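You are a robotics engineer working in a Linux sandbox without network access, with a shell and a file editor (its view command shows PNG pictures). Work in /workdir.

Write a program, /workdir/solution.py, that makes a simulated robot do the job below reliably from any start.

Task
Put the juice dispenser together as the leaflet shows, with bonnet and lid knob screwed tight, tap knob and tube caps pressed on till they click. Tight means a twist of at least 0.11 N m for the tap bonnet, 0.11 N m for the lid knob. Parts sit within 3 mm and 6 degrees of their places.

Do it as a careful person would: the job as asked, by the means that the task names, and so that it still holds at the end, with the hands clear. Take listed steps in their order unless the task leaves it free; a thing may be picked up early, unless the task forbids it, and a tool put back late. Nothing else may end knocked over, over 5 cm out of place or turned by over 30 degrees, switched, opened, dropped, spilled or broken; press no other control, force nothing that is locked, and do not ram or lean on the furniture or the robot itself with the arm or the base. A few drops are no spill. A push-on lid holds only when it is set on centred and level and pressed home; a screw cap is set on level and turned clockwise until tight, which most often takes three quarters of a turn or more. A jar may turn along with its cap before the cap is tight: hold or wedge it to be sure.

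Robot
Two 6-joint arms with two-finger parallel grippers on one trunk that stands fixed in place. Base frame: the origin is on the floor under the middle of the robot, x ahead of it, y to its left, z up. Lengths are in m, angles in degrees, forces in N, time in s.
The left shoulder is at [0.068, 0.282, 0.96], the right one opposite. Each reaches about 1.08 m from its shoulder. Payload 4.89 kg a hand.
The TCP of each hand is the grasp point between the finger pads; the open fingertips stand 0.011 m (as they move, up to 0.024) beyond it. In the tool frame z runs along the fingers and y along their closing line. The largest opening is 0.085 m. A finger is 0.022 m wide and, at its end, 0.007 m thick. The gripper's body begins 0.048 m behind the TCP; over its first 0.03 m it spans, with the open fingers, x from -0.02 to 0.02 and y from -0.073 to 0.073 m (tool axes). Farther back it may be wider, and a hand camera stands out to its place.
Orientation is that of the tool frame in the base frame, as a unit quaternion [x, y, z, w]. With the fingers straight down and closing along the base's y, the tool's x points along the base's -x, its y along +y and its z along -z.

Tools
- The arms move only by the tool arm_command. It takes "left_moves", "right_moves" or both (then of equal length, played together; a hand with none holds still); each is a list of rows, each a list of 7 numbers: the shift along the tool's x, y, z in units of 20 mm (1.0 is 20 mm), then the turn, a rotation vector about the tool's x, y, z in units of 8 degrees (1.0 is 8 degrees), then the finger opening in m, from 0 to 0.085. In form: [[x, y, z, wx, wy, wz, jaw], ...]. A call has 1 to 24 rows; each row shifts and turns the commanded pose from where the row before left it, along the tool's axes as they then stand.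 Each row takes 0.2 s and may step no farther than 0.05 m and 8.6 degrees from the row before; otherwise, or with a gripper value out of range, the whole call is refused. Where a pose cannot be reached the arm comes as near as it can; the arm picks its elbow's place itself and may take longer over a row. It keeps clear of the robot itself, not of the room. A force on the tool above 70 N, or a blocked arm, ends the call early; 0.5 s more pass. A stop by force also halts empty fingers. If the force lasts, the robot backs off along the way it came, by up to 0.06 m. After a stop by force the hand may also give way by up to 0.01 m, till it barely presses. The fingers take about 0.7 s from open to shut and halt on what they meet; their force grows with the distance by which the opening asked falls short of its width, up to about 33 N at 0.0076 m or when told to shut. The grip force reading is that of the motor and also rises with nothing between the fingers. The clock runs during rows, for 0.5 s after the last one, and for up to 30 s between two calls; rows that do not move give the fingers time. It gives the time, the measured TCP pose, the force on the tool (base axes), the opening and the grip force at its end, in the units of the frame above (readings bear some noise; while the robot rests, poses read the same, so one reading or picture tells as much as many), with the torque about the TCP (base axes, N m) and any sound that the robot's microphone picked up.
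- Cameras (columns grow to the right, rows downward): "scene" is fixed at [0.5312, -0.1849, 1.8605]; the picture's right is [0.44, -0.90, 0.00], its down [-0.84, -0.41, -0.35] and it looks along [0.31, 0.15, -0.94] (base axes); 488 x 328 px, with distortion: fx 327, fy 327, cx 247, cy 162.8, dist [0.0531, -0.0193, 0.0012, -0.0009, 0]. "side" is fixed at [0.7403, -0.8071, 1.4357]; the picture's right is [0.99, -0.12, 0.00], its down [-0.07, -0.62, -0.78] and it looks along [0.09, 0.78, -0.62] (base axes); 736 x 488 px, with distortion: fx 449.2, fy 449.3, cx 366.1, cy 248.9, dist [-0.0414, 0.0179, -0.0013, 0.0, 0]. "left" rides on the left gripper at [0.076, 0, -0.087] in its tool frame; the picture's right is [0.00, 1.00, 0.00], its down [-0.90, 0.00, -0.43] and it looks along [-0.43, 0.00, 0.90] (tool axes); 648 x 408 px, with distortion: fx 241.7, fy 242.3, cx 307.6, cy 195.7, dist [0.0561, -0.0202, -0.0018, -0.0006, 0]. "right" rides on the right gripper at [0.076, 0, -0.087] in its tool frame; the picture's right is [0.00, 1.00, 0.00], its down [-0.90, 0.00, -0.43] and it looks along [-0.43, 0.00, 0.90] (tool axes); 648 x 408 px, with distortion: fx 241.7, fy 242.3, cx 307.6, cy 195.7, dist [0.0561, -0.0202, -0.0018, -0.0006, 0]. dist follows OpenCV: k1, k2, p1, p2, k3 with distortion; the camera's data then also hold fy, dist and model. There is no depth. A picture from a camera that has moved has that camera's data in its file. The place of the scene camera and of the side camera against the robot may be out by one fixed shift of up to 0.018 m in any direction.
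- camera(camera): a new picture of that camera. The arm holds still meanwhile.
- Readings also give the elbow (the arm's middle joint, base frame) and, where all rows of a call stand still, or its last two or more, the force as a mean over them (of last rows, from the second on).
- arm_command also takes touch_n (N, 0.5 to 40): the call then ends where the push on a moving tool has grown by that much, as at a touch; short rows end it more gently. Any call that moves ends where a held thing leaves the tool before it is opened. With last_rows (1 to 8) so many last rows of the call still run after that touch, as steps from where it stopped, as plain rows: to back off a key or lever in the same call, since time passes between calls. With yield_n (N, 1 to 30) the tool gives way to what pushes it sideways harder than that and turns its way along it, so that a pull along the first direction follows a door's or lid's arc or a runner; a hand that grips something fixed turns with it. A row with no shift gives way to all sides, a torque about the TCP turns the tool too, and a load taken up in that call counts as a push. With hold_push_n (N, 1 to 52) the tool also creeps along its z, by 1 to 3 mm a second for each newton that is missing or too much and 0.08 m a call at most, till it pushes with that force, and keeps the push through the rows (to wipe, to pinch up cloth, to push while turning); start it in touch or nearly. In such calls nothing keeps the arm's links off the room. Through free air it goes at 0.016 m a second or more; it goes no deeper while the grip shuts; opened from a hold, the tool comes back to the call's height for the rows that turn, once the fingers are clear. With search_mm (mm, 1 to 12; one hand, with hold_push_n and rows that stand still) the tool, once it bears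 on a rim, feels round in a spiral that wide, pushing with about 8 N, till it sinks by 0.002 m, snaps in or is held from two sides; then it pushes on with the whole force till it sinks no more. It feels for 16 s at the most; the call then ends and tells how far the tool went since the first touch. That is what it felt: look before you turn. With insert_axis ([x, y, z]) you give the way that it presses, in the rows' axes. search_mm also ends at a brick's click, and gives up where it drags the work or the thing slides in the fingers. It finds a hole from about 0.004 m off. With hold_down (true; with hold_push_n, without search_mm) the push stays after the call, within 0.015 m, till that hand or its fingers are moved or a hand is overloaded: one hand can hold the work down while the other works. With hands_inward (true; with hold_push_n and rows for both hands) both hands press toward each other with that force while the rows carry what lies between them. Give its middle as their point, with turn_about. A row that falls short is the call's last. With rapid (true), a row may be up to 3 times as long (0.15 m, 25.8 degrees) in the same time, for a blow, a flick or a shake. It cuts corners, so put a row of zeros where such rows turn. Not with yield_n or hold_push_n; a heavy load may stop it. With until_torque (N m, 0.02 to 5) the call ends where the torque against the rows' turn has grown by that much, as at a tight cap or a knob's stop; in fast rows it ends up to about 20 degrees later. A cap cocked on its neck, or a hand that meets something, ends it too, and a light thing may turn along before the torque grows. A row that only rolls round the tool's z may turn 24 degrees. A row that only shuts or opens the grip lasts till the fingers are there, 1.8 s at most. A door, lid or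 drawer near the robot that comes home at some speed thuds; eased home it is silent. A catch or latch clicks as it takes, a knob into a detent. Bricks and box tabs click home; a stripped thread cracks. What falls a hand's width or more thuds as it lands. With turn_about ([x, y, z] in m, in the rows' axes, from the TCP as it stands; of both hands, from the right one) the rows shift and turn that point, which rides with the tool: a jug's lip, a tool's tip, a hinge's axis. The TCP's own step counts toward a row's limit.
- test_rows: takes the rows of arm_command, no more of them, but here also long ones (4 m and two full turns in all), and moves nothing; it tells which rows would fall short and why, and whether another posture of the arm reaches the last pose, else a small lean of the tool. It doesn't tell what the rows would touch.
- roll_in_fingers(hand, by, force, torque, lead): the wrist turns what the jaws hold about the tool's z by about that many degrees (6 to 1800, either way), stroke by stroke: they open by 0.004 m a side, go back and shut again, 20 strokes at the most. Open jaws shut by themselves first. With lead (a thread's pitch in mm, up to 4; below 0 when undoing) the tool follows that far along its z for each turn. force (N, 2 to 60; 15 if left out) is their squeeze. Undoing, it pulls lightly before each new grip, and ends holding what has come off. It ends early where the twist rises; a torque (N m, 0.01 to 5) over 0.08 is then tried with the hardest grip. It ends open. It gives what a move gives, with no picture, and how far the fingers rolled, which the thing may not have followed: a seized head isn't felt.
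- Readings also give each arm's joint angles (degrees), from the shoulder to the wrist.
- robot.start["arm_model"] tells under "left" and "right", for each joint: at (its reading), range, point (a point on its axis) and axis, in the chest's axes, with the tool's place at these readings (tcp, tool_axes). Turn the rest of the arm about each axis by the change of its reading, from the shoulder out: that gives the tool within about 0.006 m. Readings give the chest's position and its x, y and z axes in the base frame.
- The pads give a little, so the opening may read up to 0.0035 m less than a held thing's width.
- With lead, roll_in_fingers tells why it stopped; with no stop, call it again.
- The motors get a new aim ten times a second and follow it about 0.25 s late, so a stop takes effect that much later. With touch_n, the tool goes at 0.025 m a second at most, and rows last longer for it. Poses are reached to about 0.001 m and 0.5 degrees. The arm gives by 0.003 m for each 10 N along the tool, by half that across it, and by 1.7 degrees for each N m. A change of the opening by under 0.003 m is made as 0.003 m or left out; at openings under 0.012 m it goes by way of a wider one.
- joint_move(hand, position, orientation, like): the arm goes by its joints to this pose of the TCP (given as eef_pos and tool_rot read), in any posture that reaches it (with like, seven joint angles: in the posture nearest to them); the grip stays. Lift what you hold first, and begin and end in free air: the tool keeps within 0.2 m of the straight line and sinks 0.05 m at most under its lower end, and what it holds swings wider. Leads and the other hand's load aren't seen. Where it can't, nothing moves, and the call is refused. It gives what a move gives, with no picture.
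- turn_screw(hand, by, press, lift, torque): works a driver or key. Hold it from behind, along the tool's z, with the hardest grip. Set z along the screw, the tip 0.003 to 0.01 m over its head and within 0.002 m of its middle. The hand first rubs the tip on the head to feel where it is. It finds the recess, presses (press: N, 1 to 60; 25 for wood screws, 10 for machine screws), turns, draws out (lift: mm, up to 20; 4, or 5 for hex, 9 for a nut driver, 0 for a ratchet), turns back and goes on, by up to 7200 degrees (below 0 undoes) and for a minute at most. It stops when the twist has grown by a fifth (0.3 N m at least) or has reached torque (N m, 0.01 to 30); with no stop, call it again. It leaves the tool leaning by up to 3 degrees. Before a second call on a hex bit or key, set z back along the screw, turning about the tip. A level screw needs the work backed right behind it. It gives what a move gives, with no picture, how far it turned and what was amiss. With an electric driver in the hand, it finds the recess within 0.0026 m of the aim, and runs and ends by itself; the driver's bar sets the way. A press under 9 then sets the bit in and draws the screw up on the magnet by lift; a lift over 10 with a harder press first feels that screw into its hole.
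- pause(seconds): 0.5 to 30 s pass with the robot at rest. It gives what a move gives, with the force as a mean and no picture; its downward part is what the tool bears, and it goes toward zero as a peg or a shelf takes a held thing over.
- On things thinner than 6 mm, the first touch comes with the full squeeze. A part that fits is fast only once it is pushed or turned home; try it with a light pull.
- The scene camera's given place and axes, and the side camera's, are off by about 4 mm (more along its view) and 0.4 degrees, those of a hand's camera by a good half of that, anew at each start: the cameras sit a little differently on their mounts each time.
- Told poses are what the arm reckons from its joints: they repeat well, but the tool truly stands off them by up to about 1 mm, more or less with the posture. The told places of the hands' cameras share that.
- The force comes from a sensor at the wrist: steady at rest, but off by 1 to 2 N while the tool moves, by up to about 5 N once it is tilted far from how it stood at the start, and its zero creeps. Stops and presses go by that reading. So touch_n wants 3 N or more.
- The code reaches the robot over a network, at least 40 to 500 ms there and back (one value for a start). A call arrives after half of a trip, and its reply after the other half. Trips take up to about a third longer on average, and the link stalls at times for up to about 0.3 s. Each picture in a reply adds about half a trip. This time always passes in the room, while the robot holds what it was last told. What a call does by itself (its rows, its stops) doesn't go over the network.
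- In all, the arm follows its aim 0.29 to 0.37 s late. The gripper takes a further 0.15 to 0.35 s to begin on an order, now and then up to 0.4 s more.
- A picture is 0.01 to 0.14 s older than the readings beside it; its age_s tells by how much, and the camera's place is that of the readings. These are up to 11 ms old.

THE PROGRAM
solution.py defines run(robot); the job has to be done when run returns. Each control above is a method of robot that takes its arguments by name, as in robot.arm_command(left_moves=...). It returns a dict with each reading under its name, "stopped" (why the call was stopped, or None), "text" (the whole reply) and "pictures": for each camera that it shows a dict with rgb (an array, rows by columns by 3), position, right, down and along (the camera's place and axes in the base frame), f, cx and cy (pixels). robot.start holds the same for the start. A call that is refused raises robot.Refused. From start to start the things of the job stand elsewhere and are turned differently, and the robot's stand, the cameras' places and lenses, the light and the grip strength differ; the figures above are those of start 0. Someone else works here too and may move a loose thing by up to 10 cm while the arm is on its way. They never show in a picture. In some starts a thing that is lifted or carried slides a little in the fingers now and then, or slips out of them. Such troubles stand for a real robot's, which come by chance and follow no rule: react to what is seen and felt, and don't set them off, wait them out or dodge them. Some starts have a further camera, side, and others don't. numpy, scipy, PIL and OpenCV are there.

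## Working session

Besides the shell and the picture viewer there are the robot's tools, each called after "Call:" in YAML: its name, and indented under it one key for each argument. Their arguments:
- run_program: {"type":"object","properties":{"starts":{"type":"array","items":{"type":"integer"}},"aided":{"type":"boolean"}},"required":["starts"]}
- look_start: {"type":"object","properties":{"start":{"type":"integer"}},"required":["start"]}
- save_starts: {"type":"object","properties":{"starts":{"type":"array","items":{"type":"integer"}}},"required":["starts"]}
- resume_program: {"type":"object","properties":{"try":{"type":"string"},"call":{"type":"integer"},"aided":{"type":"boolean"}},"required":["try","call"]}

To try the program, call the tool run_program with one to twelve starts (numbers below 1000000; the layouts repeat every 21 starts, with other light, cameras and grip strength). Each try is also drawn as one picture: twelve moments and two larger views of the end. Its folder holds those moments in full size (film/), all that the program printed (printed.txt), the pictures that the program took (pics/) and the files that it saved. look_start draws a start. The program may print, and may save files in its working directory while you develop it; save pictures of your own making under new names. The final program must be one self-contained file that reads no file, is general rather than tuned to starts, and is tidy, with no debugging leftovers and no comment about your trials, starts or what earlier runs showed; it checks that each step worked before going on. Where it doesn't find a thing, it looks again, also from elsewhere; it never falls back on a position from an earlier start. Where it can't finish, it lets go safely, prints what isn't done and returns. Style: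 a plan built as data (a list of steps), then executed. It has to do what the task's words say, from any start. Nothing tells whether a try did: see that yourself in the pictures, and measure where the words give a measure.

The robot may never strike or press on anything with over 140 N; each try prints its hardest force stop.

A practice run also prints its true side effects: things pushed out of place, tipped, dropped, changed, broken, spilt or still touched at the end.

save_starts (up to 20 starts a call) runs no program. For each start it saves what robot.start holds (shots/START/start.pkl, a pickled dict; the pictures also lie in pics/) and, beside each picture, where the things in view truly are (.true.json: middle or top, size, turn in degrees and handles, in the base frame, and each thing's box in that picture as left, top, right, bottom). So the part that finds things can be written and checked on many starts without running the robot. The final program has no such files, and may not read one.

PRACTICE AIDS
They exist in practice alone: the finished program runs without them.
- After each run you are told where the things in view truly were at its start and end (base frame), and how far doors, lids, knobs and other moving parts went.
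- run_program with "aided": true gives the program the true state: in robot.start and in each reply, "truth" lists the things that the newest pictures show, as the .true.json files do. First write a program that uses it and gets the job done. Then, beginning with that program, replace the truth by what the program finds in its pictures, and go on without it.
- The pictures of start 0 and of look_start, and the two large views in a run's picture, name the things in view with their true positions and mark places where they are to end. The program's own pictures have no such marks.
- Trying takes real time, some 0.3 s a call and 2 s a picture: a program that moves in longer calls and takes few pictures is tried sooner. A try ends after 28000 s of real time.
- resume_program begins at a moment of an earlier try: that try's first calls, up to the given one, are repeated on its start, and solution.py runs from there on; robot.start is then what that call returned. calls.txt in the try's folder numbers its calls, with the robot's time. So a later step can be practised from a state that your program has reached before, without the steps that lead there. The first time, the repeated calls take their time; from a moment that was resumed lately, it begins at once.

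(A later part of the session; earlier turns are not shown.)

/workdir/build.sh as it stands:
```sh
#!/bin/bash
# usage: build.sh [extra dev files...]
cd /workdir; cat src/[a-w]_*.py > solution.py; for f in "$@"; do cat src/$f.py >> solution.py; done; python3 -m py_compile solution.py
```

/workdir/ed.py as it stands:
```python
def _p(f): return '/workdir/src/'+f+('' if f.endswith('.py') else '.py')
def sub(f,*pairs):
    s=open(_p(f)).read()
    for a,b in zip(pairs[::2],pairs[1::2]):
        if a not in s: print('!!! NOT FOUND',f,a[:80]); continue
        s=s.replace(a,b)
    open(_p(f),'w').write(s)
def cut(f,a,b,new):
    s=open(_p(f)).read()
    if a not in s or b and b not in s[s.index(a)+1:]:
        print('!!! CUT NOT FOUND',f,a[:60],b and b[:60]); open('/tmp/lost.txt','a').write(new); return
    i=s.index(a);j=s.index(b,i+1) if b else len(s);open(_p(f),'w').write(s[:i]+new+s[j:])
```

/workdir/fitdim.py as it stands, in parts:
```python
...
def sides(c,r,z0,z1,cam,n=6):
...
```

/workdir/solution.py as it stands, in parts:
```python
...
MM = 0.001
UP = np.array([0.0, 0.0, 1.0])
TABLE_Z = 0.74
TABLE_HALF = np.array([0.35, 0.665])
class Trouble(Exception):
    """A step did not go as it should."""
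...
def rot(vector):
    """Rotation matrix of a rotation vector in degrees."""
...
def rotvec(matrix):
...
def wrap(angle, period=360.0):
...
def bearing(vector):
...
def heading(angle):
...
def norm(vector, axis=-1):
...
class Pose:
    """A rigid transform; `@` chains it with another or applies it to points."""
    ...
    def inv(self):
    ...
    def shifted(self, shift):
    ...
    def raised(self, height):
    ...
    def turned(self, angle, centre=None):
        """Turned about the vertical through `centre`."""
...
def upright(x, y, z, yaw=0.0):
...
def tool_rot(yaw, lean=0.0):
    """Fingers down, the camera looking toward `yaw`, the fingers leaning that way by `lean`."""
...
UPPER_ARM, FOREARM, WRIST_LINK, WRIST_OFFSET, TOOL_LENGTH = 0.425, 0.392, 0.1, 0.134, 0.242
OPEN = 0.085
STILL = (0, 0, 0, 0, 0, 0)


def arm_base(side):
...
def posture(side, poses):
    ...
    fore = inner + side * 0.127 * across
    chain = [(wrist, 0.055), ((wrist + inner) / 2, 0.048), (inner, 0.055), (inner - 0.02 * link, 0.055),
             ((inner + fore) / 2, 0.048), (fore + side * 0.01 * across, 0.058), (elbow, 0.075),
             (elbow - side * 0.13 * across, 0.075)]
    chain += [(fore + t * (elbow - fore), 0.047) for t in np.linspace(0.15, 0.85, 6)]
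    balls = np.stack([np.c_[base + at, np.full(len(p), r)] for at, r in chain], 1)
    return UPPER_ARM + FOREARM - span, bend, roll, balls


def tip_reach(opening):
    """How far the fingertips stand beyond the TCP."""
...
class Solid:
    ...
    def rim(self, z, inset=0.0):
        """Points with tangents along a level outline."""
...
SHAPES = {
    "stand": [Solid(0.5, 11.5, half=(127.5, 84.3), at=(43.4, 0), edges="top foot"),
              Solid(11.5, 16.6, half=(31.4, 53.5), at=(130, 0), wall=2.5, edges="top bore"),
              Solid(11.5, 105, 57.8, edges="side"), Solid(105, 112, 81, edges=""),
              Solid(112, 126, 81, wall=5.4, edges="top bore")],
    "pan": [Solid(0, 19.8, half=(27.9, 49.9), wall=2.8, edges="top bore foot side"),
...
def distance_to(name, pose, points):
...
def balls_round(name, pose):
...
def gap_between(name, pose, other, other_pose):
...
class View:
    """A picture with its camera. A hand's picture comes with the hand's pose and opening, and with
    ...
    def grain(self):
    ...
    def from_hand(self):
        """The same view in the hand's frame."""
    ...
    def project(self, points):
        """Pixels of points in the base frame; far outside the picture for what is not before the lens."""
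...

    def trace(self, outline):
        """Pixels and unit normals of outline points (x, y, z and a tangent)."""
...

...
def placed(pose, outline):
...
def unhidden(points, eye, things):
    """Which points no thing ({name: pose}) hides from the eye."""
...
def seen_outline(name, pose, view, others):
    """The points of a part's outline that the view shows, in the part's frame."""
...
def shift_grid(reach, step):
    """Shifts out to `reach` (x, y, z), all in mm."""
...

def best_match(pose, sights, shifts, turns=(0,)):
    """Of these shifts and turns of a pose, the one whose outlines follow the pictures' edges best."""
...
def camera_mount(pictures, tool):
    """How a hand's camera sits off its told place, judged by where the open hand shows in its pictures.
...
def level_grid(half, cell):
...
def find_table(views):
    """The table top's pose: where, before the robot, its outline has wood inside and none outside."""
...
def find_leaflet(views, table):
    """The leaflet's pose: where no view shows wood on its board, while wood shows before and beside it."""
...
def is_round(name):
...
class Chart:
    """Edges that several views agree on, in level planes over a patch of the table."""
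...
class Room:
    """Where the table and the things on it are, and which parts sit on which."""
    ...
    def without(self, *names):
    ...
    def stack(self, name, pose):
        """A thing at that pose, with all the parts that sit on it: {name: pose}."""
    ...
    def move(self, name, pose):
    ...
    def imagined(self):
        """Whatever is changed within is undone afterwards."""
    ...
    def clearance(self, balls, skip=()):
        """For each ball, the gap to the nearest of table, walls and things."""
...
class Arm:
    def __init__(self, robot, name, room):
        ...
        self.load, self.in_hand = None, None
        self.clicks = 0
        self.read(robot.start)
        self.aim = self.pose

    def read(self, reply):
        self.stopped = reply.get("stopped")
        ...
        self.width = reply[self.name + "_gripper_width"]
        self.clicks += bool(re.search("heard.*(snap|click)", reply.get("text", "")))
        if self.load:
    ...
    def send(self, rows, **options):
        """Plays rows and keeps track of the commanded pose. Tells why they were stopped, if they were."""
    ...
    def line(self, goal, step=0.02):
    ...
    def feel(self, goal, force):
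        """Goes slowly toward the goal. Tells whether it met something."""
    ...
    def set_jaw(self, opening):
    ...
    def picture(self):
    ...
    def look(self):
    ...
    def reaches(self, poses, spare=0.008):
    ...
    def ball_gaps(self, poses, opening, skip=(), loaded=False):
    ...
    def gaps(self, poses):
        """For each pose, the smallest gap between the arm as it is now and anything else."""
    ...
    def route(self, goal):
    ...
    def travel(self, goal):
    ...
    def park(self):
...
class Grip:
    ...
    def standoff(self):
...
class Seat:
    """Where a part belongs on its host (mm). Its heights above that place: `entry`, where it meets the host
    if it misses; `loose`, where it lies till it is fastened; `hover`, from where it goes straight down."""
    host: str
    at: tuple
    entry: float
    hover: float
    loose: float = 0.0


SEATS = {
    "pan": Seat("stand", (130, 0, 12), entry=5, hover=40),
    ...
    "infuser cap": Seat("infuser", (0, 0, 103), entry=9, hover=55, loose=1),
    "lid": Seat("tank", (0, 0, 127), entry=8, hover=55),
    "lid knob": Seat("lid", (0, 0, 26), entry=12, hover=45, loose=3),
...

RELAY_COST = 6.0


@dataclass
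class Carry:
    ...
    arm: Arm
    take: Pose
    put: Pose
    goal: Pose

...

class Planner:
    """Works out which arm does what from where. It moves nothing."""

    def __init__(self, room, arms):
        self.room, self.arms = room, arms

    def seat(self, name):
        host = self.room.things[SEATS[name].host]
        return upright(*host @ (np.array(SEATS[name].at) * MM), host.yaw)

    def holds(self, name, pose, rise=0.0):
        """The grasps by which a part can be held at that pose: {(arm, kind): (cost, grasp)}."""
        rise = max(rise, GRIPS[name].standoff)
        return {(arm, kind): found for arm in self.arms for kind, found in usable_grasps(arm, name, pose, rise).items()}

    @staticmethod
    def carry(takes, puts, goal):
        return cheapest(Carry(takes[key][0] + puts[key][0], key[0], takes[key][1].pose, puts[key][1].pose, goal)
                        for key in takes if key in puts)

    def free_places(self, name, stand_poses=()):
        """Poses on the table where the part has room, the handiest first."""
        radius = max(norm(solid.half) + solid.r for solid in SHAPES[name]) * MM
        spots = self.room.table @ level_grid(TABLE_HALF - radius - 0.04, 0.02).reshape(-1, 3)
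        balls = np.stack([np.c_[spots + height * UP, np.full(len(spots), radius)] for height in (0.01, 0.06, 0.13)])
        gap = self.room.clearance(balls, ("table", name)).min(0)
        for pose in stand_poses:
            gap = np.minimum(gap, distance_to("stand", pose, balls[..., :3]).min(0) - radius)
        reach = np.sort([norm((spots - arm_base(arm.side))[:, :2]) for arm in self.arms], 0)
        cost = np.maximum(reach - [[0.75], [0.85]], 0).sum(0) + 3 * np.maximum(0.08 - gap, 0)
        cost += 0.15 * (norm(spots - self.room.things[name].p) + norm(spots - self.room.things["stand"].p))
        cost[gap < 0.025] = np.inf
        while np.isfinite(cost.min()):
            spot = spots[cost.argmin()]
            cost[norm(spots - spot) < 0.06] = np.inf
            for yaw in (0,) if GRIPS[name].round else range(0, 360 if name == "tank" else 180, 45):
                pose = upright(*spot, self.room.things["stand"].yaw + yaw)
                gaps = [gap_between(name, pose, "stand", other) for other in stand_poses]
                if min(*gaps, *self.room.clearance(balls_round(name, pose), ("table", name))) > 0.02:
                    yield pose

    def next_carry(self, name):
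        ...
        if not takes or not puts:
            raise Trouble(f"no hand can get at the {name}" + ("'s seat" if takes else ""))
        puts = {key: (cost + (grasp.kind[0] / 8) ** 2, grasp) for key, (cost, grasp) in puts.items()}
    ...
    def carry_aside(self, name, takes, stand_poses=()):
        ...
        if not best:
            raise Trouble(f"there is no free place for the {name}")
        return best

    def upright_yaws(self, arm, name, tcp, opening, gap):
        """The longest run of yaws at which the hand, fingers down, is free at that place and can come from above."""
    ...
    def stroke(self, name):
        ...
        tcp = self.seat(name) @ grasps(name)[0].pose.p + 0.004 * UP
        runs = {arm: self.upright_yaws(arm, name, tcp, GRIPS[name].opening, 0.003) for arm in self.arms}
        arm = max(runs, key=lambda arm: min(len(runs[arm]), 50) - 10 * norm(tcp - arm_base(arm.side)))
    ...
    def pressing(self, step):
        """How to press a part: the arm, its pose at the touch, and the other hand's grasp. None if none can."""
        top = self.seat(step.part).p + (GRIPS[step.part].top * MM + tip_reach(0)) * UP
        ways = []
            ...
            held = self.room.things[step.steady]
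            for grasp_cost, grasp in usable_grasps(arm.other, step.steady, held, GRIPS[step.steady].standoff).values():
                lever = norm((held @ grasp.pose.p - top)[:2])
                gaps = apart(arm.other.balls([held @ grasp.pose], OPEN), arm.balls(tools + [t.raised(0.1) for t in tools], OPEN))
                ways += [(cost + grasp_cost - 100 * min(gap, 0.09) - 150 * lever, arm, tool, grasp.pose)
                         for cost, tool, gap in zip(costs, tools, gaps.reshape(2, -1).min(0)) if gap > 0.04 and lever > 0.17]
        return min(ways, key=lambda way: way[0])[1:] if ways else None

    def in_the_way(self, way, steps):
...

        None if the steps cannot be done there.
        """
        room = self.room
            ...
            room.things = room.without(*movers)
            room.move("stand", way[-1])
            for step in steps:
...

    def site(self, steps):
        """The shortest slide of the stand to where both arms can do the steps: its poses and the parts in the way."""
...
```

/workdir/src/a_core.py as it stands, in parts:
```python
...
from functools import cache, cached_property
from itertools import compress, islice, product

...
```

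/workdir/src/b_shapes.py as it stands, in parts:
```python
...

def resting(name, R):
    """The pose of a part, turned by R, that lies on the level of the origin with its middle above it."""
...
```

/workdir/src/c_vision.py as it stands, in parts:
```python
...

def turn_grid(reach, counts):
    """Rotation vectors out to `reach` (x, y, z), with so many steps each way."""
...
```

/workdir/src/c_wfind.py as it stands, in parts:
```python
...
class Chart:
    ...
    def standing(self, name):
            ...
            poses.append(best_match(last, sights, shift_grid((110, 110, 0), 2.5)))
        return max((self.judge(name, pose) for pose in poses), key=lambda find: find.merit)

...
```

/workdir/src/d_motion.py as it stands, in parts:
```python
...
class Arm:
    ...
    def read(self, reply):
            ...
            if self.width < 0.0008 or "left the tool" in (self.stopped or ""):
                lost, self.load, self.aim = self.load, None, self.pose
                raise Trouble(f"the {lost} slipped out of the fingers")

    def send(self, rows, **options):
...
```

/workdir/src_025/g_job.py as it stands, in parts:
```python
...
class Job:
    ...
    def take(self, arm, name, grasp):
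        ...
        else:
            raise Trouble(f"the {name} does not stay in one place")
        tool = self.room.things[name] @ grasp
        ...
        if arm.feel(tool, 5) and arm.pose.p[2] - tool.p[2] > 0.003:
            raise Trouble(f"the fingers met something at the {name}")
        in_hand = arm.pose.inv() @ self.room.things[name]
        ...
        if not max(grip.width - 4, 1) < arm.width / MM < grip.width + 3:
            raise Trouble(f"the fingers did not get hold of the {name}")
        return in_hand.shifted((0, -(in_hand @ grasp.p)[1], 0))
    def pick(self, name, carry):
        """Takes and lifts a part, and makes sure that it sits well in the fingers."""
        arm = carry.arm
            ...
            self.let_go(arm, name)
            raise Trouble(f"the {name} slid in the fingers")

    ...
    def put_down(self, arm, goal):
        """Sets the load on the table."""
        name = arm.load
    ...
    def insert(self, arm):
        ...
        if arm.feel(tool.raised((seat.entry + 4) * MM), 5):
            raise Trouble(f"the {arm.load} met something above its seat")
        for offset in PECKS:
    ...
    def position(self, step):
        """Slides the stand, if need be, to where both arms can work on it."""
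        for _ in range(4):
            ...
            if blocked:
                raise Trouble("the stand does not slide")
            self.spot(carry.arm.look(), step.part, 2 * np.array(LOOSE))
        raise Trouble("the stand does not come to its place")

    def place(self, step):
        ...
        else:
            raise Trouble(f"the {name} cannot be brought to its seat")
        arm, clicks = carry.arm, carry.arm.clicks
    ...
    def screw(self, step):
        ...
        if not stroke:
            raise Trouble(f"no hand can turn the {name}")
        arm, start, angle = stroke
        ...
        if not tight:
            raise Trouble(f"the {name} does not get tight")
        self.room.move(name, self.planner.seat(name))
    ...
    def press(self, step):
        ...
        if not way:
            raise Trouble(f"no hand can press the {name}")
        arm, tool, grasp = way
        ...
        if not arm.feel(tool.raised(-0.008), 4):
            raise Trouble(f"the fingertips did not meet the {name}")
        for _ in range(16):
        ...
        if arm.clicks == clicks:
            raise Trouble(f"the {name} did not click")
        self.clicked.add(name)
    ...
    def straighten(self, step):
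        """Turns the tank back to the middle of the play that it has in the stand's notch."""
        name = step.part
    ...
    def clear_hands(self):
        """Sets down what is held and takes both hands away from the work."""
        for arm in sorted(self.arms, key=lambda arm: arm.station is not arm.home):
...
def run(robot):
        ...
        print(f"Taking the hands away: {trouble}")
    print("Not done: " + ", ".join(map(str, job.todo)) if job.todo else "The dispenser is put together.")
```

```bash
cd /workdir; cat > /tmp/e1.py <<'EOF'
import sys; sys.path.insert(0,'/workdir')
from ed import *
sub('a_core','from itertools import compress, islice, product','from itertools import chain, compress, islice, product',
 '''    chain = [(wrist, 0.055)''','''    links = [(wrist, 0.055)''','    chain += [(fore + t','    links += [(fore + t','for at, r in chain], 1)','for at, r in links], 1)')
sub('f_plan','''    if it misses; `loose`, where it lies till it is fastened; `hover`, from where it goes straight down."""
''','''    if it misses; `loose`, where it lies till it is fastened; `hover`, from where it goes straight down.
    A `blind` seat is hidden by the part in the hand."""
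''','''    loose: float = 0.0

''','''    loose: float = 0.0
    blind: bool = False

''','entry=8, hover=55),','entry=8, hover=55, blind=True),',
'''    take: Pose
    put: Pose
''','''    take: Grasp
    put: Grasp
''','RELAY_COST = 6.0\n','RELAY_COST = 6.0\nTUMBLED = 30\n')
cut('f_plan','class Planner:','    def upright_yaws','''class Planner:
    """Works out which arm does what from where. It moves nothing. `whim` varies its choices."""

    def __init__(self, room, arms):
        self.room, self.arms = room, arms
        self.whim, self.dice = 0.0, np.random.default_rng(0)

    def seat(self, name):
        host = self.room.things[SEATS[name].host]
        return upright(*host @ (np.array(SEATS[name].at) * MM), host.yaw)

    def holds(self, name, pose, rise=0.0):
        """The best grasp of each kind by which a part can be held at that pose: {(arm, kind): (cost, grasp)}."""
        found = [(cost + self.whim * self.dice.random(), arm, grasp) for arm in self.arms
                 for cost, grasp in usable_grasps(arm, name, pose, max(rise, standoff(name, pose)))]
        return {(arm, grasp.kind): (cost, grasp) for cost, arm, grasp in sorted(found, key=lambda hold: -hold[0])}

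    @staticmethod
    def carry(takes, puts, goal, extra=0.0):
        return cheapest(Carry(takes[key][0] + puts[key][0] + extra, key[0], takes[key][1], puts[key][1], goal)
                        for key in takes if key in puts)

    def free_places(self, name, ways, stand_poses=()):
        """For each free spot on the table, the handiest first: the poses with room for a part lying in these ways."""
        radius = max(norm(solid.half) + solid.r for solid in SHAPES[name]) * MM
        spots = self.room.table @ level_grid(TABLE_HALF - radius - 0.06, 0.02).reshape(-1, 3)
        balls = np.stack([np.c_[spots + height * UP, np.full(len(spots), radius)] for height in (0.01, 0.06, 0.13)])
        gap = self.room.clearance(balls, ("table", name)).min(0)
        for pose in stand_poses:
            gap = np.minimum(gap, distance_to("stand", pose, balls[..., :3]).min(0) - radius)
        reach = np.sort([norm((spots - arm_base(arm.side))[:, :2]) for arm in self.arms], 0)
        cost = np.maximum(reach - [[0.75], [0.85]], 0).sum(0) + 3 * np.maximum(0.08 - gap, 0)
        cost += 0.15 * (norm(spots - self.room.things[name].p) + norm(spots - self.room.things["stand"].p))
        cost += 0.02 * self.whim * self.dice.random(len(spots))
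        cost[gap < 0.025] = np.inf
        while np.isfinite(cost.min()):
            spot = spots[cost.argmin()]
            cost[norm(spots - spot) < 0.06] = np.inf
            poses = [upright(*spot, self.room.things["stand"].yaw + yaw) @ way
                     for way in ways for yaw in range(0, 360, 45 if turnable(name, way) else 360)]
            yield [pose for pose in poses if self.room.clearance(balls_round(name, pose), ("table", name)).min() > 0.02
                   and all(gap_between(name, pose, "stand", other) > 0.02 for other in stand_poses)]

    def next_carry(self, name):
        """The carry that brings a part to its seat or, if that is awkward, to a place from where it is easier."""
        seat = self.seat(name)
        takes, puts = self.holds(name, self.room.things[name]), self.holds(name, seat, SEATS[name].hover * MM)
        if not takes or not puts:
            raise Trouble(f"no hand can get at the {name}" + ("'s seat" if takes else ""))
        puts = {key: (cost + (grasp.lean / 8) ** 2, grasp) for key, (cost, grasp) in puts.items()}
        best = self.carry(takes, puts, seat)
        least = sum(min(cost for cost, _ in holds.values()) for holds in (takes, puts)) + RELAY_COST
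        for pose in islice(chain.from_iterable(self.free_places(name, [Pose()])), 56):
            if best and best.cost < least + 4:
                break
            holds = self.holds(name, pose)
            onward = self.carry(holds, puts, seat)
            best = cheapest([best, self.carry(takes, holds, pose, RELAY_COST + (onward.cost if onward else 100))])
        if not best:
            raise Trouble(f"the {name} cannot be carried anywhere")
        return best

    def toward_upright(self, name, takes, poses):
        """The first carry of the cheapest chain over these poses that ends at an upright one."""
        holds = {pose: self.holds(name, pose) for pose in poses}
        to_go = {pose: 0.0 for pose in poses if pose.tilt < 1}
        for _ in range(2):
            for pose in poses:
                carry = cheapest(self.carry(holds[pose], holds[goal], goal, rest) for goal, rest in to_go.items())
                if carry:
                    to_go[pose] = min(to_go.get(pose, np.inf), carry.cost + RELAY_COST)
        return cheapest(self.carry(takes, holds[goal], goal, rest) for goal, rest in to_go.items())

    def carry_aside(self, name, stand_poses=()):
        """The first of the carries that leave a part upright at a free place on the table."""
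        pose = self.room.things[name]
        takes = self.holds(name, pose)
        if not takes:
            raise Trouble(f"no hand can get at the {name}")
        places = self.free_places(name, rests(name) if pose.tilt > TUMBLED else [Pose()], stand_poses)
        carries = (self.toward_upright(name, takes, poses) for poses in places)
        best = min(islice(filter(None, carries), 4), key=lambda carry: carry.cost // 3, default=None)
        if not best:
            raise Trouble(f"there is no free place for the {name}")
        return best

''')
sub('f_plan','GRIPS[name].opening, 0.003)','GRIPS[name][0].opening, 0.003)',
'top = self.seat(step.part).p + (GRIPS[step.part].top * MM + tip_reach(0)) * UP','top = self.seat(step.part).p + 2 * middle(step.part) + tip_reach(0) * UP',
'held, GRIPS[step.steady].standoff).values():','held, standoff(step.steady, held)):',
'- 150 * lever, arm, tool, grasp.pose)','- 150 * lever, arm, tool, grasp)',
'return min(ways, key=lambda way: way[0])[1:] if ways else None','return min(ways, key=lambda way: way[0] + self.whim * self.dice.random())[1:] if ways else None',
'''        None if the steps cannot be done there.
''','''        None if the steps cannot be done there with some reach to spare.
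''','room.move("stand", way[-1])','room.move("stand", way[-1].shifted((0.02 if way[1:] else 0.008, 0, 0)))')
sub('d_motion','''                lost, self.load, self.aim = self.load, None, self.pose
''','''                lost, self.load, self.aim = self.load, None, self.pose
                self.room.things[lost] = grounded(lost, self.room.things[lost])
''','        self.clicks = 0\n','        self.clicked = False\n','self.clicks += bool(','self.clicked |= bool(')
sub('b_shapes','''def resting(name, R):''','''def grounded(name, pose):
    return pose.raised(TABLE_Z - heights(name, pose)[0])


def resting(name, R):''')
sub('c_wfind','''        return max((self.judge(name, pose) for pose in poses), key=lambda find: find.merit)''',
'''        return max((self.judge(name, pose) for pose in poses or [self.frame]), key=lambda find: find.merit)''')
EOF
python3 /tmp/e1.py
cat > src/g_eyes.py <<'EOF'
# ---------------------------------------------------------------- keeping track of things

# Where each hand looks from: x and y in the table's frame (y toward its own side), and its turn.
SURVEY = [(-0.30, 0.42, 0), (-0.30, 0.13, 0), (-0.10, 0.12, 0), (-0.08, 0.22, -70), (-0.08, 0.40, 0), (-0.08, 0.42, 70)]
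BIG_PARTS = ["stand", "tank", "lid"]
SMALL_PARTS = ["ice tube", "pan", "grate", "infuser", "ice cap", "infuser cap", "tap knob", "lid knob", "bonnet",
               "plunger"]
# What a fallen part may lie on: the table, the stand's plate, the grate.
FLOORS = (0.0, 0.012, 0.032)
# How far a part may be off where it is thought to be: shifts (mm), tilts and turn.
LOOSE = (8, 8, 0, 0, 0, 6)
JUST_SET = (1.5, 1.5, 5, 6, 6, 0.6)
PLAY = {"stand": (8, 8, 0, 0, 0, 0.1), "pan": (1, 1, 0, 0, 0, 0.5), "tank": (0.3, 0.3, 0, 0, 0, 5),
        "plunger": (0.7, 0.7, 0, 0.5, 0.5, 0), "ice tube": (0.7, 0.7, 0, 1, 1, 0),
        "infuser": (0.7, 0.7, 0, 1, 1, 0), "lid": (1.5, 1.5, 0, 0, 0, 0)}
# How well the pictures have to bear out a part where it is expected, where it is found, and where it is hunted for.
SEEN, FOUND, CERTAIN = 0.28, 0.42, 0.55


class Eyes:
    """Keeps the room's model true to what the cameras show."""

    def __init__(self, robot, room, arms, planner):
        self.robot, self.room, self.arms, self.planner = robot, room, arms, planner
        self.surveys = 0
        self.last_seen = {}
        self.overviews = []

    # ---- the whole table

    def watch(self):
        """Notes from overhead whether a loose thing has left the place where it is thought to be."""
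        now = View(self.robot.camera(camera="scene")["pictures"]["scene"])
        for arm in self.arms:
            now.hide(arm.balls([arm.pose], OPEN, bool(arm.load))[0] + (0, 0, 0, 0.03))
        for name, pose in self.room.without(*self.room.hosts).items():
            earlier = [view for view, things in self.overviews if name in things and norm(things[name].p - pose.p) < 0.005]
            likeness = [now.likeness(view, pose @ hull(name)) for view in earlier]
            if max(filter(None, likeness), default=1.0) < 0.45:
                self.room.known = False
        self.overviews.append((now, dict(self.room.things)))

    def stand_back(self):
        for arm in self.arms:
            arm.park()
        self.watch()

    def sweep(self, arm):
        """Views of the arm's half of the table, from a little elsewhere each time."""
        table, shots = self.room.table, []
        arm.set_jaw(OPEN)
        for x, y, yaw in SURVEY:
            at = table @ (x, y * arm.side, 0.29) + min(self.surveys, 1) * 0.05 * heading(140 * self.surveys)
            across = heading(bearing(at - arm_base(arm.side)) - 90)
            poses = [Pose(at + rise * UP, rot(lean * across) @ tool_rot(table.yaw + yaw * arm.side))
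                     for rise in (0, 0.05) for lean in range(0, 50, 4)]
            usable = arm.reaches(poses, 0.015) & (arm.gaps(poses) > 0.025)
            if usable.any() and arm.route(poses[usable.argmax()]):
                arm.travel(poses[usable.argmax()])
                shots.append((arm.picture(), arm.pose))
        if not shots:
            raise Trouble(f"the {arm.name} hand cannot look over the table")
        arm.mount = arm.mount or camera_mount([picture for picture, _ in shots], arm.pose)
        return [View(picture, tool, OPEN, arm.mount) for picture, tool in shots]

    def survey(self, doubted=None):
        """Looks over the whole table and finds all that is not yet built in; a doubted part, from close by."""
        room, pictures = self.room, self.robot.start["pictures"]
        overviews = [View(pictures["scene"])] + [View(pictures[arm.name], arm.first) for arm in self.arms]
        room.table = room.table or find_table(overviews)
        self.stand_back()
        scene = self.overviews[-1][0]
        if not self.surveys:
            room.table = find_table(overviews + [scene])
        views = [view for arm in self.arms for view in self.sweep(arm)]
        if not self.surveys:
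            room.table = find_table(views + overviews + [scene])
            room.things["leaflet"] = find_leaflet(views + [scene], room.table)
        self.surveys += 1
        self.last_seen.update(room.things)
        loose = [name for name in BIG_PARTS + SMALL_PARTS if name not in room.hosts]
        room.things = room.without(*set(loose) - set(room.hosts.values()))
        chart, missing = Chart(views, room, room.table, TABLE_HALF + 0.03, {}), []
        for name in loose:
            finds = [chart.judge(name, self.last_seen[name])] if name in self.last_seen else []
            finds += [chart.standing(name)] if name in BIG_PARTS or not finds else []
            best = max(finds, key=lambda find: find.merit)
            if best.merit > FOUND and (name != doubted or name in BIG_PARTS):
                room.move(name, best.pose)
            else:
                missing.append(name)
        for name in missing:
            room.move(name, self.hunt(name, views))
        self.overviews = [(scene, dict(room.things))]
        room.known = True

    # ---- a part that has fallen or gone

    def guesses(self, name, views):
        """Where the part may be, the likeliest first."""
        room = self.room
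        seats = [self.planner.seat(name)] if SEATS[name].host in ("stand", *room.hosts) else []
        last = [self.last_seen[name]] if name in self.last_seen else []
        yield from (seat for seat, pose in product(seats, last) if norm(seat.p - pose.p) < 0.03)
        chart = Chart(views, room, room.table, TABLE_HALF + 0.03, dict(room.things))
        yield from (find.pose for find in [chart.standing(name)] if find.merit > CERTAIN)
        yield from (find.pose for find in chart.lying(name, FLOORS, 14)[:6] if find.merit > FOUND)
        yield from last + seats
        yield from (Pose(room.things["stand"] @ (0.13 * heading(angle))) for angle in range(0, 360, 90))

    def hunt(self, name, views):
        """The pose of a part that may lie anywhere and anyhow."""
        finds, tried = [], []
        for guess in self.guesses(name, views) if name in SEATS else ():
            if all(norm(guess.p - other) > 0.07 for other in tried):
                tried.append(guess.p)
                finds.append(self.inspect(name, guess))
                if finds[-1].merit > CERTAIN:
                    break
        if not any(find.merit > FOUND for find in finds):
            raise Trouble(f"the {name} is not to be seen")
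        return max(finds, key=lambda find: find.merit).pose

    def close_views(self, name):
        """Views of a part from close by and from up to three sides."""
        place, others = self.room.things[name] @ middle(name), self.room.without(name)
        turns = [tool_rot(yaw, lean) for yaw in range(0, 360, 30) for lean in (-15, 0, 15, 35)]
        poses = [Pose(place - distance * R[:, 2], R) for distance in (0.07, 0.1, 0.14, 0.2) for R in turns]
        options = []
        for arm in self.arms:
            free = arm.reaches(poses, 0.015) & (arm.ball_gaps(poses, OPEN).min(1) > 0.015)
            options += [(arm, pose, pose @ CAMERA - place) for pose in compress(poses, free)
                        if unhidden(place[None], pose @ CAMERA, others)[0]]
        costs, views = np.array([8 * norm(eye) + eye[2] / norm(eye) for _, _, eye in options]), []
        for _ in range(min(len(options), 8)):
            arm, pose, eye = options[costs.argmin()]
            costs += [6 * max(eye @ other / norm(eye) / norm(other) - 0.4, 0) ** 2 for _, _, other in options]
            if len(views) < 3 and arm.route(pose):
                arm.travel(pose)
                arm.set_jaw(OPEN)
                views.append(arm.look())
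        return views

    def inspect(self, name, guess):
        """The best find of a part round about a guess, however it lies there."""
        room = self.room
        with room.imagined():
            room.things[name] = guess
            views = self.close_views(name)
        if not views:
            return Find(guess, 0.0, 0.0)
        level = heights(name, guess)[0]
        floors = [floor for floor in np.arange(-2, 3) * 0.006 if level + floor > TABLE_Z - 0.004]
        chart = Chart(views, room, Pose((*(guess @ middle(name))[:2], level)), (0.1, 0.1), room.without(name))
        best = max([chart.judge(name, guess, 3, 3), *chart.lying(name, floors, 24)], key=lambda find: find.evidence)
        return replace(best, pose=settled(name, best.pose))

    # ---- what is before the hand

    def spot(self, view, name, freedom):
        """Finds a part, with all that sits on it, near where it is thought to be. Tells how far off that was."""
        before, support = self.room.things[name], 0.0
        freedom = np.multiply(freedom, (1, 1, 1, 1, 1, turnable(name, before)))
        sights = self.room.sights(name, before, [view])
        if sights:
            pose, support = refit(before, sights, freedom, shift_grid(freedom[:3], max(0.6, freedom[0] / 10)),
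                                  turn_grid(freedom[3:], (3, 3, 0.7)))
        if support < SEEN:
            raise Trouble(f"the {name} is not where it was")
        self.room.move(name, pose)
        return norm(pose.p - before.p)

    def locate(self, view, name):
        """Finds a loose part, or a built-in one by way of all the parts under it. Tells how far the lowest was off."""
        room = self.room
        if name not in room.hosts:
            return self.spot(view, name, PLAY[name] if name == "stand" and "tank" in room.hosts else LOOSE)
        off = self.locate(view, room.hosts[name])
        room.move(name, upright(*self.planner.seat(name).p, room.things[name].yaw))
        self.spot(view, name, PLAY[name])
        return off

    def spot_load(self, arm, view):
        """Finds the held part between the fingers. Tells how far it has slid, and how far it has tilted."""
        name, view, down = arm.load, view.from_hand(), -UP @ arm.pose.R
        pinch = Pose((0, 0, 0.012))
        sights = [(view, placed(pinch.inv() @ arm.in_hand, seen_outline(name, arm.in_hand, view, {})))]
        slides = np.arange(-2 * MM, standoff(name, Pose()) - 0.025, 0.6 * MM)[:, None, None] * down
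        rolls = name == "tap knob"
        sway = 0.3 if is_round(name) and not rolls else 2
        pose, support = refit(pinch, sights, (0.3, 0.1, 0.3, sway, sway, 0.1 if is_round(name) else 1),
                              (slides + shift_grid((2, 0, 0), 1)).reshape(-1, 3), turn_grid((12 * rolls, 24, 0), (3, 2, 1)))
        if support < SEEN:
            raise Trouble(f"the {name} does not sit right in the fingers")
        arm.in_hand = pose @ pinch.inv() @ arm.in_hand
        self.room.things[name] = arm.pose @ arm.in_hand
        return (pose.p - pinch.p) @ down, norm(rotvec(pose.R))

    def seated(self, name, screwed=False):
        """Whether a part was last seen in its seat. If so, it counts as built in from now on."""
        room, seat = self.room, SEATS[name]
        pose, home = room.things[name], self.planner.seat(name)
        off, proud = home.inv() @ pose, heights(name, pose)[1] - heights(name, home)[1]
        room.hosts.pop(name, None)
        if (norm(off.p[:2]) < 4 * MM and off.tilt < 12 and (is_round(name) or abs(wrap(off.yaw, 180)) < 6)
                and proud < (4.5 if screwed else seat.loose + min(6, 0.6 * seat.entry)) * MM):
            room.things[name] = upright(*home.p, pose.yaw).raised(np.clip(off.p[2], 0, (not screwed) * seat.loose * MM))
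            room.hosts[name] = seat.host
        return name in room.hosts

    def check_seat(self, arm, name, screwed=False):
        """Makes sure that a part sits in its seat. Tells where it is."""
        view = arm.look()
        self.locate(view, "tank" if "tank" in self.room.hosts else "stand")
        self.room.hosts.pop(name, None)
        self.spot(view, name, JUST_SET)
        place = self.room.things[name] @ middle(name)
        if not self.seated(name, screwed):
            raise Trouble(f"the {name} does not sit in its place")
        return place


EOF
git mv 2>/dev/null; mv src/g_job.py src/h_job.py
cat > src/h_job.py <<'EOF'
# ---------------------------------------------------------------- the job

# Offsets at which a part is tried if it does not enter.
PECKS = np.array([(k > 0) * 0.36 * MM * np.sqrt(k + 3) * heading(137.5 * k) for k in range(36)])
SNUG, TIGHT = 0.15, 0.28
HARDEST_PRESS = 50.0
ATTEMPTS = 8


class Job:
    def __init__(self, robot):
        self.robot = robot
        self.room = Room(None)
        self.arms = [Arm(robot, name, self.room) for name in ("left", "right")]
        self.arms[0].other, self.arms[1].other = self.arms[::-1]
        self.planner = Planner(self.room, self.arms)
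        self.eyes = Eyes(robot, self.room, self.arms, self.planner)
        self.todo = list(PLAN)

    # ---- handling

    def take(self, arm, name, grasp):
        """Looks at a part from just above and grips it. Tells how it lies in the hand."""
        things, width = self.room.things, grasp.grip.width
        above = standoff(name, things[name])
        arm.set_jaw(grasp.grip.opening)
        arm.travel((things[name] @ grasp.pose).raised(above))
        for _ in range(3):
            if self.eyes.locate(arm.look(), name) < 0.003:
                break
            arm.line((things[name] @ grasp.pose).raised(above))
        else:
            raise Trouble(f"the {name} does not stay in one place")
        tool = things[name] @ grasp.pose
        arm.line(tool.raised(above - 0.015))
        if arm.feel(tool, 5) and arm.pose.p[2] - tool.p[2] > 0.003:
            raise Trouble(f"the fingers met something at the {name}")
        in_hand = arm.pose.inv() @ things[name]
        arm.set_jaw(0.0)
        if not max(width - 4, 1) < arm.width / MM < width + 3:
            arm.set_jaw(grasp.grip.opening)
            raise Trouble(f"the fingers did not get hold of the {name}")
        return in_hand.shifted((0, -(in_hand @ grasp.pose.p)[1], 0))

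    def pick(self, name, carry):
        """Takes and lifts a part, and makes sure that it sits well in the fingers."""
        arm = carry.arm
        arm.in_hand = self.take(arm, name, carry.take) @ carry.take.pose @ carry.put.pose.inv()
        arm.load, arm.source = name, arm.pose @ arm.in_hand
        arm.clicked = arm.other.clicked = False
        grasped = arm.aim
        try:
            if arm.feel(grasped.raised(0.025), 10):
                raise Trouble(f"the {name} does not come free")
            slide, tilt = self.eyes.spot_load(arm, arm.look())
            if slide > 0.004 or tilt > 5:
                raise Trouble(f"the {name} slid in the fingers")
        except Trouble:
            if arm.load:
                arm.feel(grasped, 4, 0.003)
                self.let_go(arm, name)
                self.room.things[name] = arm.source
            raise
        self.eyes.watch()

    def let_go(self, arm, name):
        arm.load = None
        arm.set_jaw(min(max(arm.width + 0.016, 0.022), OPEN))
        arm.rise(standoff(name, self.room.things[name]))

    def put_down(self, arm, goal):
        """Sets the load on the table."""
        name, tool = arm.load, goal @ arm.in_hand.inv()
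        arm.travel(tool.raised(0.03))
        if not arm.feel(tool.raised(0.003), 4):
            arm.feel(tool.raised(-0.006), 3, 0.0015)
        self.let_go(arm, name)
        self.room.things[name] = goal

    def set_aside(self, name, stand_poses=()):
        """Stands a part upright at a free place, by way of its side if it lies on its head."""
        for _ in range(4):
            tumbled = self.room.things[name].tilt > TUMBLED
            carry = self.planner.carry_aside(name, stand_poses)
            self.pick(name, carry)
            self.put_down(carry.arm, carry.goal)
            if tumbled:
                find = self.eyes.inspect(name, carry.goal)
                if find.merit < FOUND:
                    raise Trouble(f"the {name} did not stay where it was put")
                self.room.things[name] = find.pose
            if self.room.things[name].tilt < TUMBLED:
                return
        raise Trouble(f"the {name} does not stand upright")

    def insert(self, arm, offsets):
        """Lowers the load into its seat, gently trying these offsets while it meets the rim. Tells whether it is in."""
        seat = SEATS[arm.load]
        tool = self.planner.seat(arm.load) @ arm.in_hand.inv()
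        if arm.ball_gaps([tool], arm.width, (arm.load,)).min() < -0.002:
            raise Trouble(f"the {arm.load} sits too crooked in the fingers")
        arm.line(tool.raised(arm.aim.p[2] - tool.p[2]))
        if arm.feel(tool.raised((seat.entry + 4) * MM), 5):
            raise Trouble(f"the {arm.load} met something above its seat")
        for offset in offsets:
            aim = tool.shifted(offset)
            arm.line(aim.raised((seat.entry + 2) * MM))
            idle = arm.force[2]
            if not arm.feel(aim.raised((seat.entry - 3) * MM), 3, 0.001) and arm.force[2] - idle < 1.5:
                arm.feel(aim.raised((seat.loose - 2.5) * MM), 3, 0.002)
                if (arm.pose.p - tool.p)[2] < min(seat.loose + 5, (seat.entry + seat.loose) / 2) * MM:
                    return True
            arm.line(aim.raised((seat.entry + 2) * MM))
        arm.line(tool.raised(seat.hover * MM))
        return False

    # ---- the steps

    def position(self, step):
        """Slides the stand, if need be, to where both arms can work on it."""
        for _ in range(4):
            way, movers = self.planner.site(self.todo)
            for name in movers:
                self.set_aside(name, way)
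            if len(way) == 1:
                return
            carry = self.planner.slide(way[0], way[-1])
            arm = carry.arm
            self.take(arm, step.part, carry.take)
            arm.line(arm.aim.raised(0.003))
            blocked = arm.feel(arm.aim.shifted((way[-1].p - self.room.things[step.part].p) * (1, 1, 0)), 25)
            arm.line(arm.aim.raised(-0.002))
            self.let_go(arm, step.part)
            self.room.move(step.part, way[-1].shifted((arm.pose.p - way[-1] @ carry.take.pose.p) * (1, 1, 0)))
            if blocked:
                raise Trouble("the stand does not slide")
            self.eyes.spot(arm.look(), step.part, 2 * np.array(LOOSE))
            self.eyes.stand_back()
        raise Trouble("the stand does not come to its place")

    def place(self, step):
        name, seat = step.part, SEATS[step.part]
        if self.eyes.seated(name):
            return
        if self.room.things[name].tilt > TUMBLED:
            self.set_aside(name)
        for _ in range(4):
            carry = self.planner.next_carry(name)
            if norm(carry.goal.p - self.planner.seat(name).p) < 0.001:
                break
            self.pick(name, carry)
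            self.put_down(carry.arm, carry.goal)
        else:
            raise Trouble(f"the {name} cannot be brought to its seat")
        arm, hover = carry.arm, (carry.goal @ carry.put.pose).raised(seat.hover * MM)
        if seat.blind:
            arm.set_jaw(carry.put.grip.opening)
            arm.travel(hover)
            self.eyes.locate(arm.look(), seat.host)
        self.pick(name, carry)
        arm.travel(hover)
        for offsets in np.split(PECKS, 3):
            view = arm.look()
            self.eyes.spot_load(arm, view)
            if not seat.blind:
                self.eyes.locate(view, seat.host)
            if self.insert(arm, offsets):
                break
        else:
            raise Trouble(f"the {name} does not enter its seat")
        self.let_go(arm, name)
        self.eyes.check_seat(arm, name)

    def screw(self, step):
        name, grip = step.part, GRIPS[step.part][0]
        stroke = self.planner.stroke(name)
        if not stroke:
            raise Trouble(f"no hand can turn the {name}")
        arm, start, angle = stroke
        arm.set_jaw(grip.opening)
        arm.travel(start.turned(-angle / 2).raised(0.05))
        start = start.shifted((self.eyes.check_seat(arm, name) - start.p) * (1, 1, 0))
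        arm.line(start.raised(0.04))
        if arm.feel(start, 5):
            raise Trouble(f"the fingers met something at the {name}")
        snug = tight = False
        for _ in range(int(2000 / angle)):
            arm.line(start)
            idle = arm.torque[2]
            arm.set_jaw(0.0)
            if abs(arm.width / MM - grip.width) > 4:
                raise Trouble(f"the fingers did not get hold of the {name}")
            if snug:
                for _ in range(int(min(angle, 36) / 2)):
                    arm.send([(0, 0, 0, 0, 0, 2 / 8), STILL], hold_push_n=step.push)
                    tight = arm.torque[2] - idle > TIGHT
                    if tight:
                        break
                snug = False
            else:
                count = int(np.ceil(angle / 8))
                rows = [STILL] * 3 + [(0, 0, 0, 0, 0, angle / count / 8)] * count
                snug = bool(arm.send(rows, hold_push_n=step.push, until_torque=SNUG))
            arm.send([(0, 0, -0.015 * step.push, 0, 0, 0)])
            arm.set_jaw(grip.opening)
            if tight:
                break
        arm.rise(0.045)
        if not tight:
            raise Trouble(f"the {name} does not get tight")
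        self.room.move(name, self.planner.seat(name))
        self.eyes.check_seat(arm, name, screwed=True)

    def press(self, step):
        name = step.part
        if any(arm.clicked for arm in self.arms):
            return
        way = self.planner.pressing(step)
        if not way:
            raise Trouble(f"no hand can press the {name}")
        arm, tool, grasp = way
        if step.steady:
            self.take(arm.other, step.steady, grasp)
            arm.other.send([STILL] * 10, hold_push_n=20, hold_down=True, insert_axis=(-UP @ arm.other.aim.R).tolist())
            arm.other.station = arm.other.pose
        arm.set_jaw(0.0)
        arm.travel(tool.raised(0.035))
        tool = tool.shifted((self.eyes.check_seat(arm, name) - tool.p) * (1, 1, 0))
        arm.line(tool.raised(0.01))
        idle = arm.force[2]
        if not arm.feel(tool.raised(-0.008), 4):
            raise Trouble(f"the fingertips did not meet the {name}")
        for _ in range(16):
            if arm.clicked or arm.force[2] - idle > HARDEST_PRESS:
                break
            arm.send([(0, 0, 0.1, 0, 0, 0)])
        arm.send([(0, 0, -1, 0, 0, 0)])
        arm.line(tool.raised(0.035))
        if not arm.clicked:
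            raise Trouble(f"the {name} did not click")
        self.eyes.check_seat(arm, name)
        if step.steady:
            self.clear_hands()

    def straighten(self, step):
        """Turns the tank back to the middle of the play that it has in the stand's notch."""
        name = step.part
        for allowed in (0.8, 0.8, 1.2, 2.0):
            seat = self.planner.seat(name)
            holds = {key: (cost - 100 * (grasp.pose @ CAMERA)[0], grasp)
                     for key, (cost, grasp) in self.planner.holds(name, seat).items()}
            carry = self.planner.carry(holds, holds, seat)
            if not carry:
                raise Trouble(f"no hand can get at the {name}")
            arm = carry.arm
            arm.set_jaw(carry.take.grip.opening)
            arm.travel((seat @ carry.take.pose).raised(standoff(name, seat)))
            self.eyes.locate(arm.look(), name)
            turn = wrap(self.planner.seat(name).yaw - self.room.things[name].yaw)
            if abs(turn) < allowed:
                return
            self.take(arm, name, carry.take)
            arm.line(arm.aim.turned(turn, self.room.things[name].p), 0.001)
            self.let_go(arm, name)
            self.room.move(name, self.room.things[name].turned(turn))
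        raise Trouble(f"the {name} does not come straight")

    # ---- seeing it through

    def unload(self, arm):
        """Sets the load back where it was taken from or, if that was tried, at a free place."""
        name, source, arm.source = arm.load, arm.source, None
        places = [source] if source and heights(name, source)[0] < TABLE_Z + 0.003 else []
        ways = [rest.turned(yaw) for rest in rests(name) for yaw in range(0, 360, 360 if turnable(name, rest) else 45)]
        for place in chain(places, chain.from_iterable(self.planner.free_places(name, ways))):
            tool = place @ arm.in_hand.inv()
            if (tool.R[2, 2] < -0.45 and arm.reaches([tool], 0)[0] and
                    arm.ball_gaps([tool], arm.width + 0.016, (name,)).min() > -0.001 and arm.route(tool.raised(0.03))):
                return self.put_down(arm, place)
        raise Trouble(f"there is no free place for the {name}")

    def clear_hands(self):
        """Sets down what is held and takes both hands away from the work."""
        for arm in sorted(self.arms, key=lambda arm: (not arm.load, arm.station is not arm.home)):
            if arm.station is not arm.home:
                arm.station = arm.home
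                arm.send([(*(0.3 * UP @ arm.aim.R), 0, 0, 0)])
            if arm.load:
                self.unload(arm)
            elif arm.jaw == 0 and arm.width > 0.001:
                arm.set_jaw(min(max(arm.width + 0.016, 0.022), OPEN))
                arm.rise(0.04)
            arm.park()

    def do(self, step, attempt):
        """One attempt at a step. After any trouble it begins with a fresh look at everything."""
        self.planner.whim = 4.0 * max(attempt - 1, 0)
        if not self.room.known:
            if self.room.table:
                self.clear_hands()
            self.eyes.survey(step.part if attempt > 1 else None)
            if step is not PLAN[0] and "tank" not in self.room.hosts and not self.eyes.seated("tank"):
                self.position(PLAN[0])
        if step.action in ("screw", "press") and step.part not in self.room.hosts:
            self.place(step)
        getattr(self, step.action)(step)

    def persist(self, what, attempts, action):
        """Repeats an action till it works. Tells whether it did."""
        for attempt in range(attempts):
            try:
                action(attempt)
                return True
            except (Trouble, self.robot.Refused) as trouble:
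                print(f"Trying to {what}: {trouble}")
                self.room.known = False
        return False

    def work(self):
        while self.todo and self.persist(self.todo[0], ATTEMPTS, lambda attempt: self.do(self.todo[0], attempt)):
            self.todo.pop(0)
        if not self.persist("take the hands away", 3, lambda attempt: self.clear_hands()):
            for arm in self.arms:
                if arm.load:
                    arm.load = None
                    arm.feel(arm.aim.raised(TABLE_Z - arm.aim.p[2]), 4)
                    arm.set_jaw(min(arm.width + 0.02, OPEN))
                    arm.feel(arm.aim.raised(0.1), 8)


def run(robot):
    job = Job(robot)
    job.work()
    print("Not done: " + ", ".join(map(str, job.todo)) if job.todo else "The dispenser is put together.")
EOF
cat > /tmp/e2.py <<'EOF'
import sys; sys.path.insert(0,'/workdir')
from ed import *
sub('a_core','OPEN = 0.085\n','OPEN = 0.085\nCAMERA = (0.076, 0.0, -0.087)\n')
sub('d_motion','        self.aim = self.pose\n\n    def read','        self.aim = self.first = self.pose\n\n    def read')
cut('c_vision','def turn_grid','def best_match','''def turn_grid(reach, steps):
    """Rotation vectors out to `reach` (x, y, z), in these steps."""
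    return list(product(*[np.arange(-(r // step), r // step + 1) * step for r, step in zip(reach, steps)]))


''')
sub('c_vision','''    def trace(self, outline):''','''    def hide(self, balls):
        """Leaves out what these balls (x, y, z, radius) cover."""
        radii = self.focal[0] * balls[:, 3] / ((balls[:, :3] - self.pose.p) @ self.pose.R[:, 2])
        for pixel, radius in zip(self.project(balls[:, :3]), radii):
            cv2.circle(self.clear, pixel.astype(int).tolist(), int(np.clip(radius, 0, 1000)), 0, -1)

    def likeness(self, other, points):
        """How much the edges round these points are as in another view of that camera. None if they are hidden."""
        patch = np.zeros_like(self.clear)
        cv2.fillConvexPoly(patch, cv2.convexHull(self.project(points).astype(np.int32)), 1)
        patch = cv2.dilate(patch, np.ones((9, 9)))
        shown = patch & self.clear & other.clear > 0
        a, b = self.grain[shown].ravel(), other.grain[shown].ravel()
        return float(a @ b / norm(a) / norm(b)) if shown.sum() > 0.6 * patch.sum() else None

    def trace(self, outline):''')
sub('f_plan','''    def site(self, steps):''','''    def slide(self, start, goal):
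        """The carry that slides the stand, pulling it by its rim so that it does not swing round."""
        centre, along = np.array([*SHAPES["stand"][0].at, 0]) * MM, heading(bearing(start.inv() @ goal.p))
        takes = {key: (cost + 100 * abs(np.cross(grasp.pose.p - centre, along)[2]) - 40 * grasp.pose.p @ along, grasp)
                 for key, (cost, grasp) in self.holds("stand", start).items()}
        carry = self.carry(takes, self.holds("stand", goal), goal)
        if not carry:
            raise Trouble("no hand can slide the stand")
        return carry

    def site(self, steps):''')
EOF
python3 /tmp/e2.py; ./build.sh && wc -l solution.py
```

```text
2022 solution.py
```

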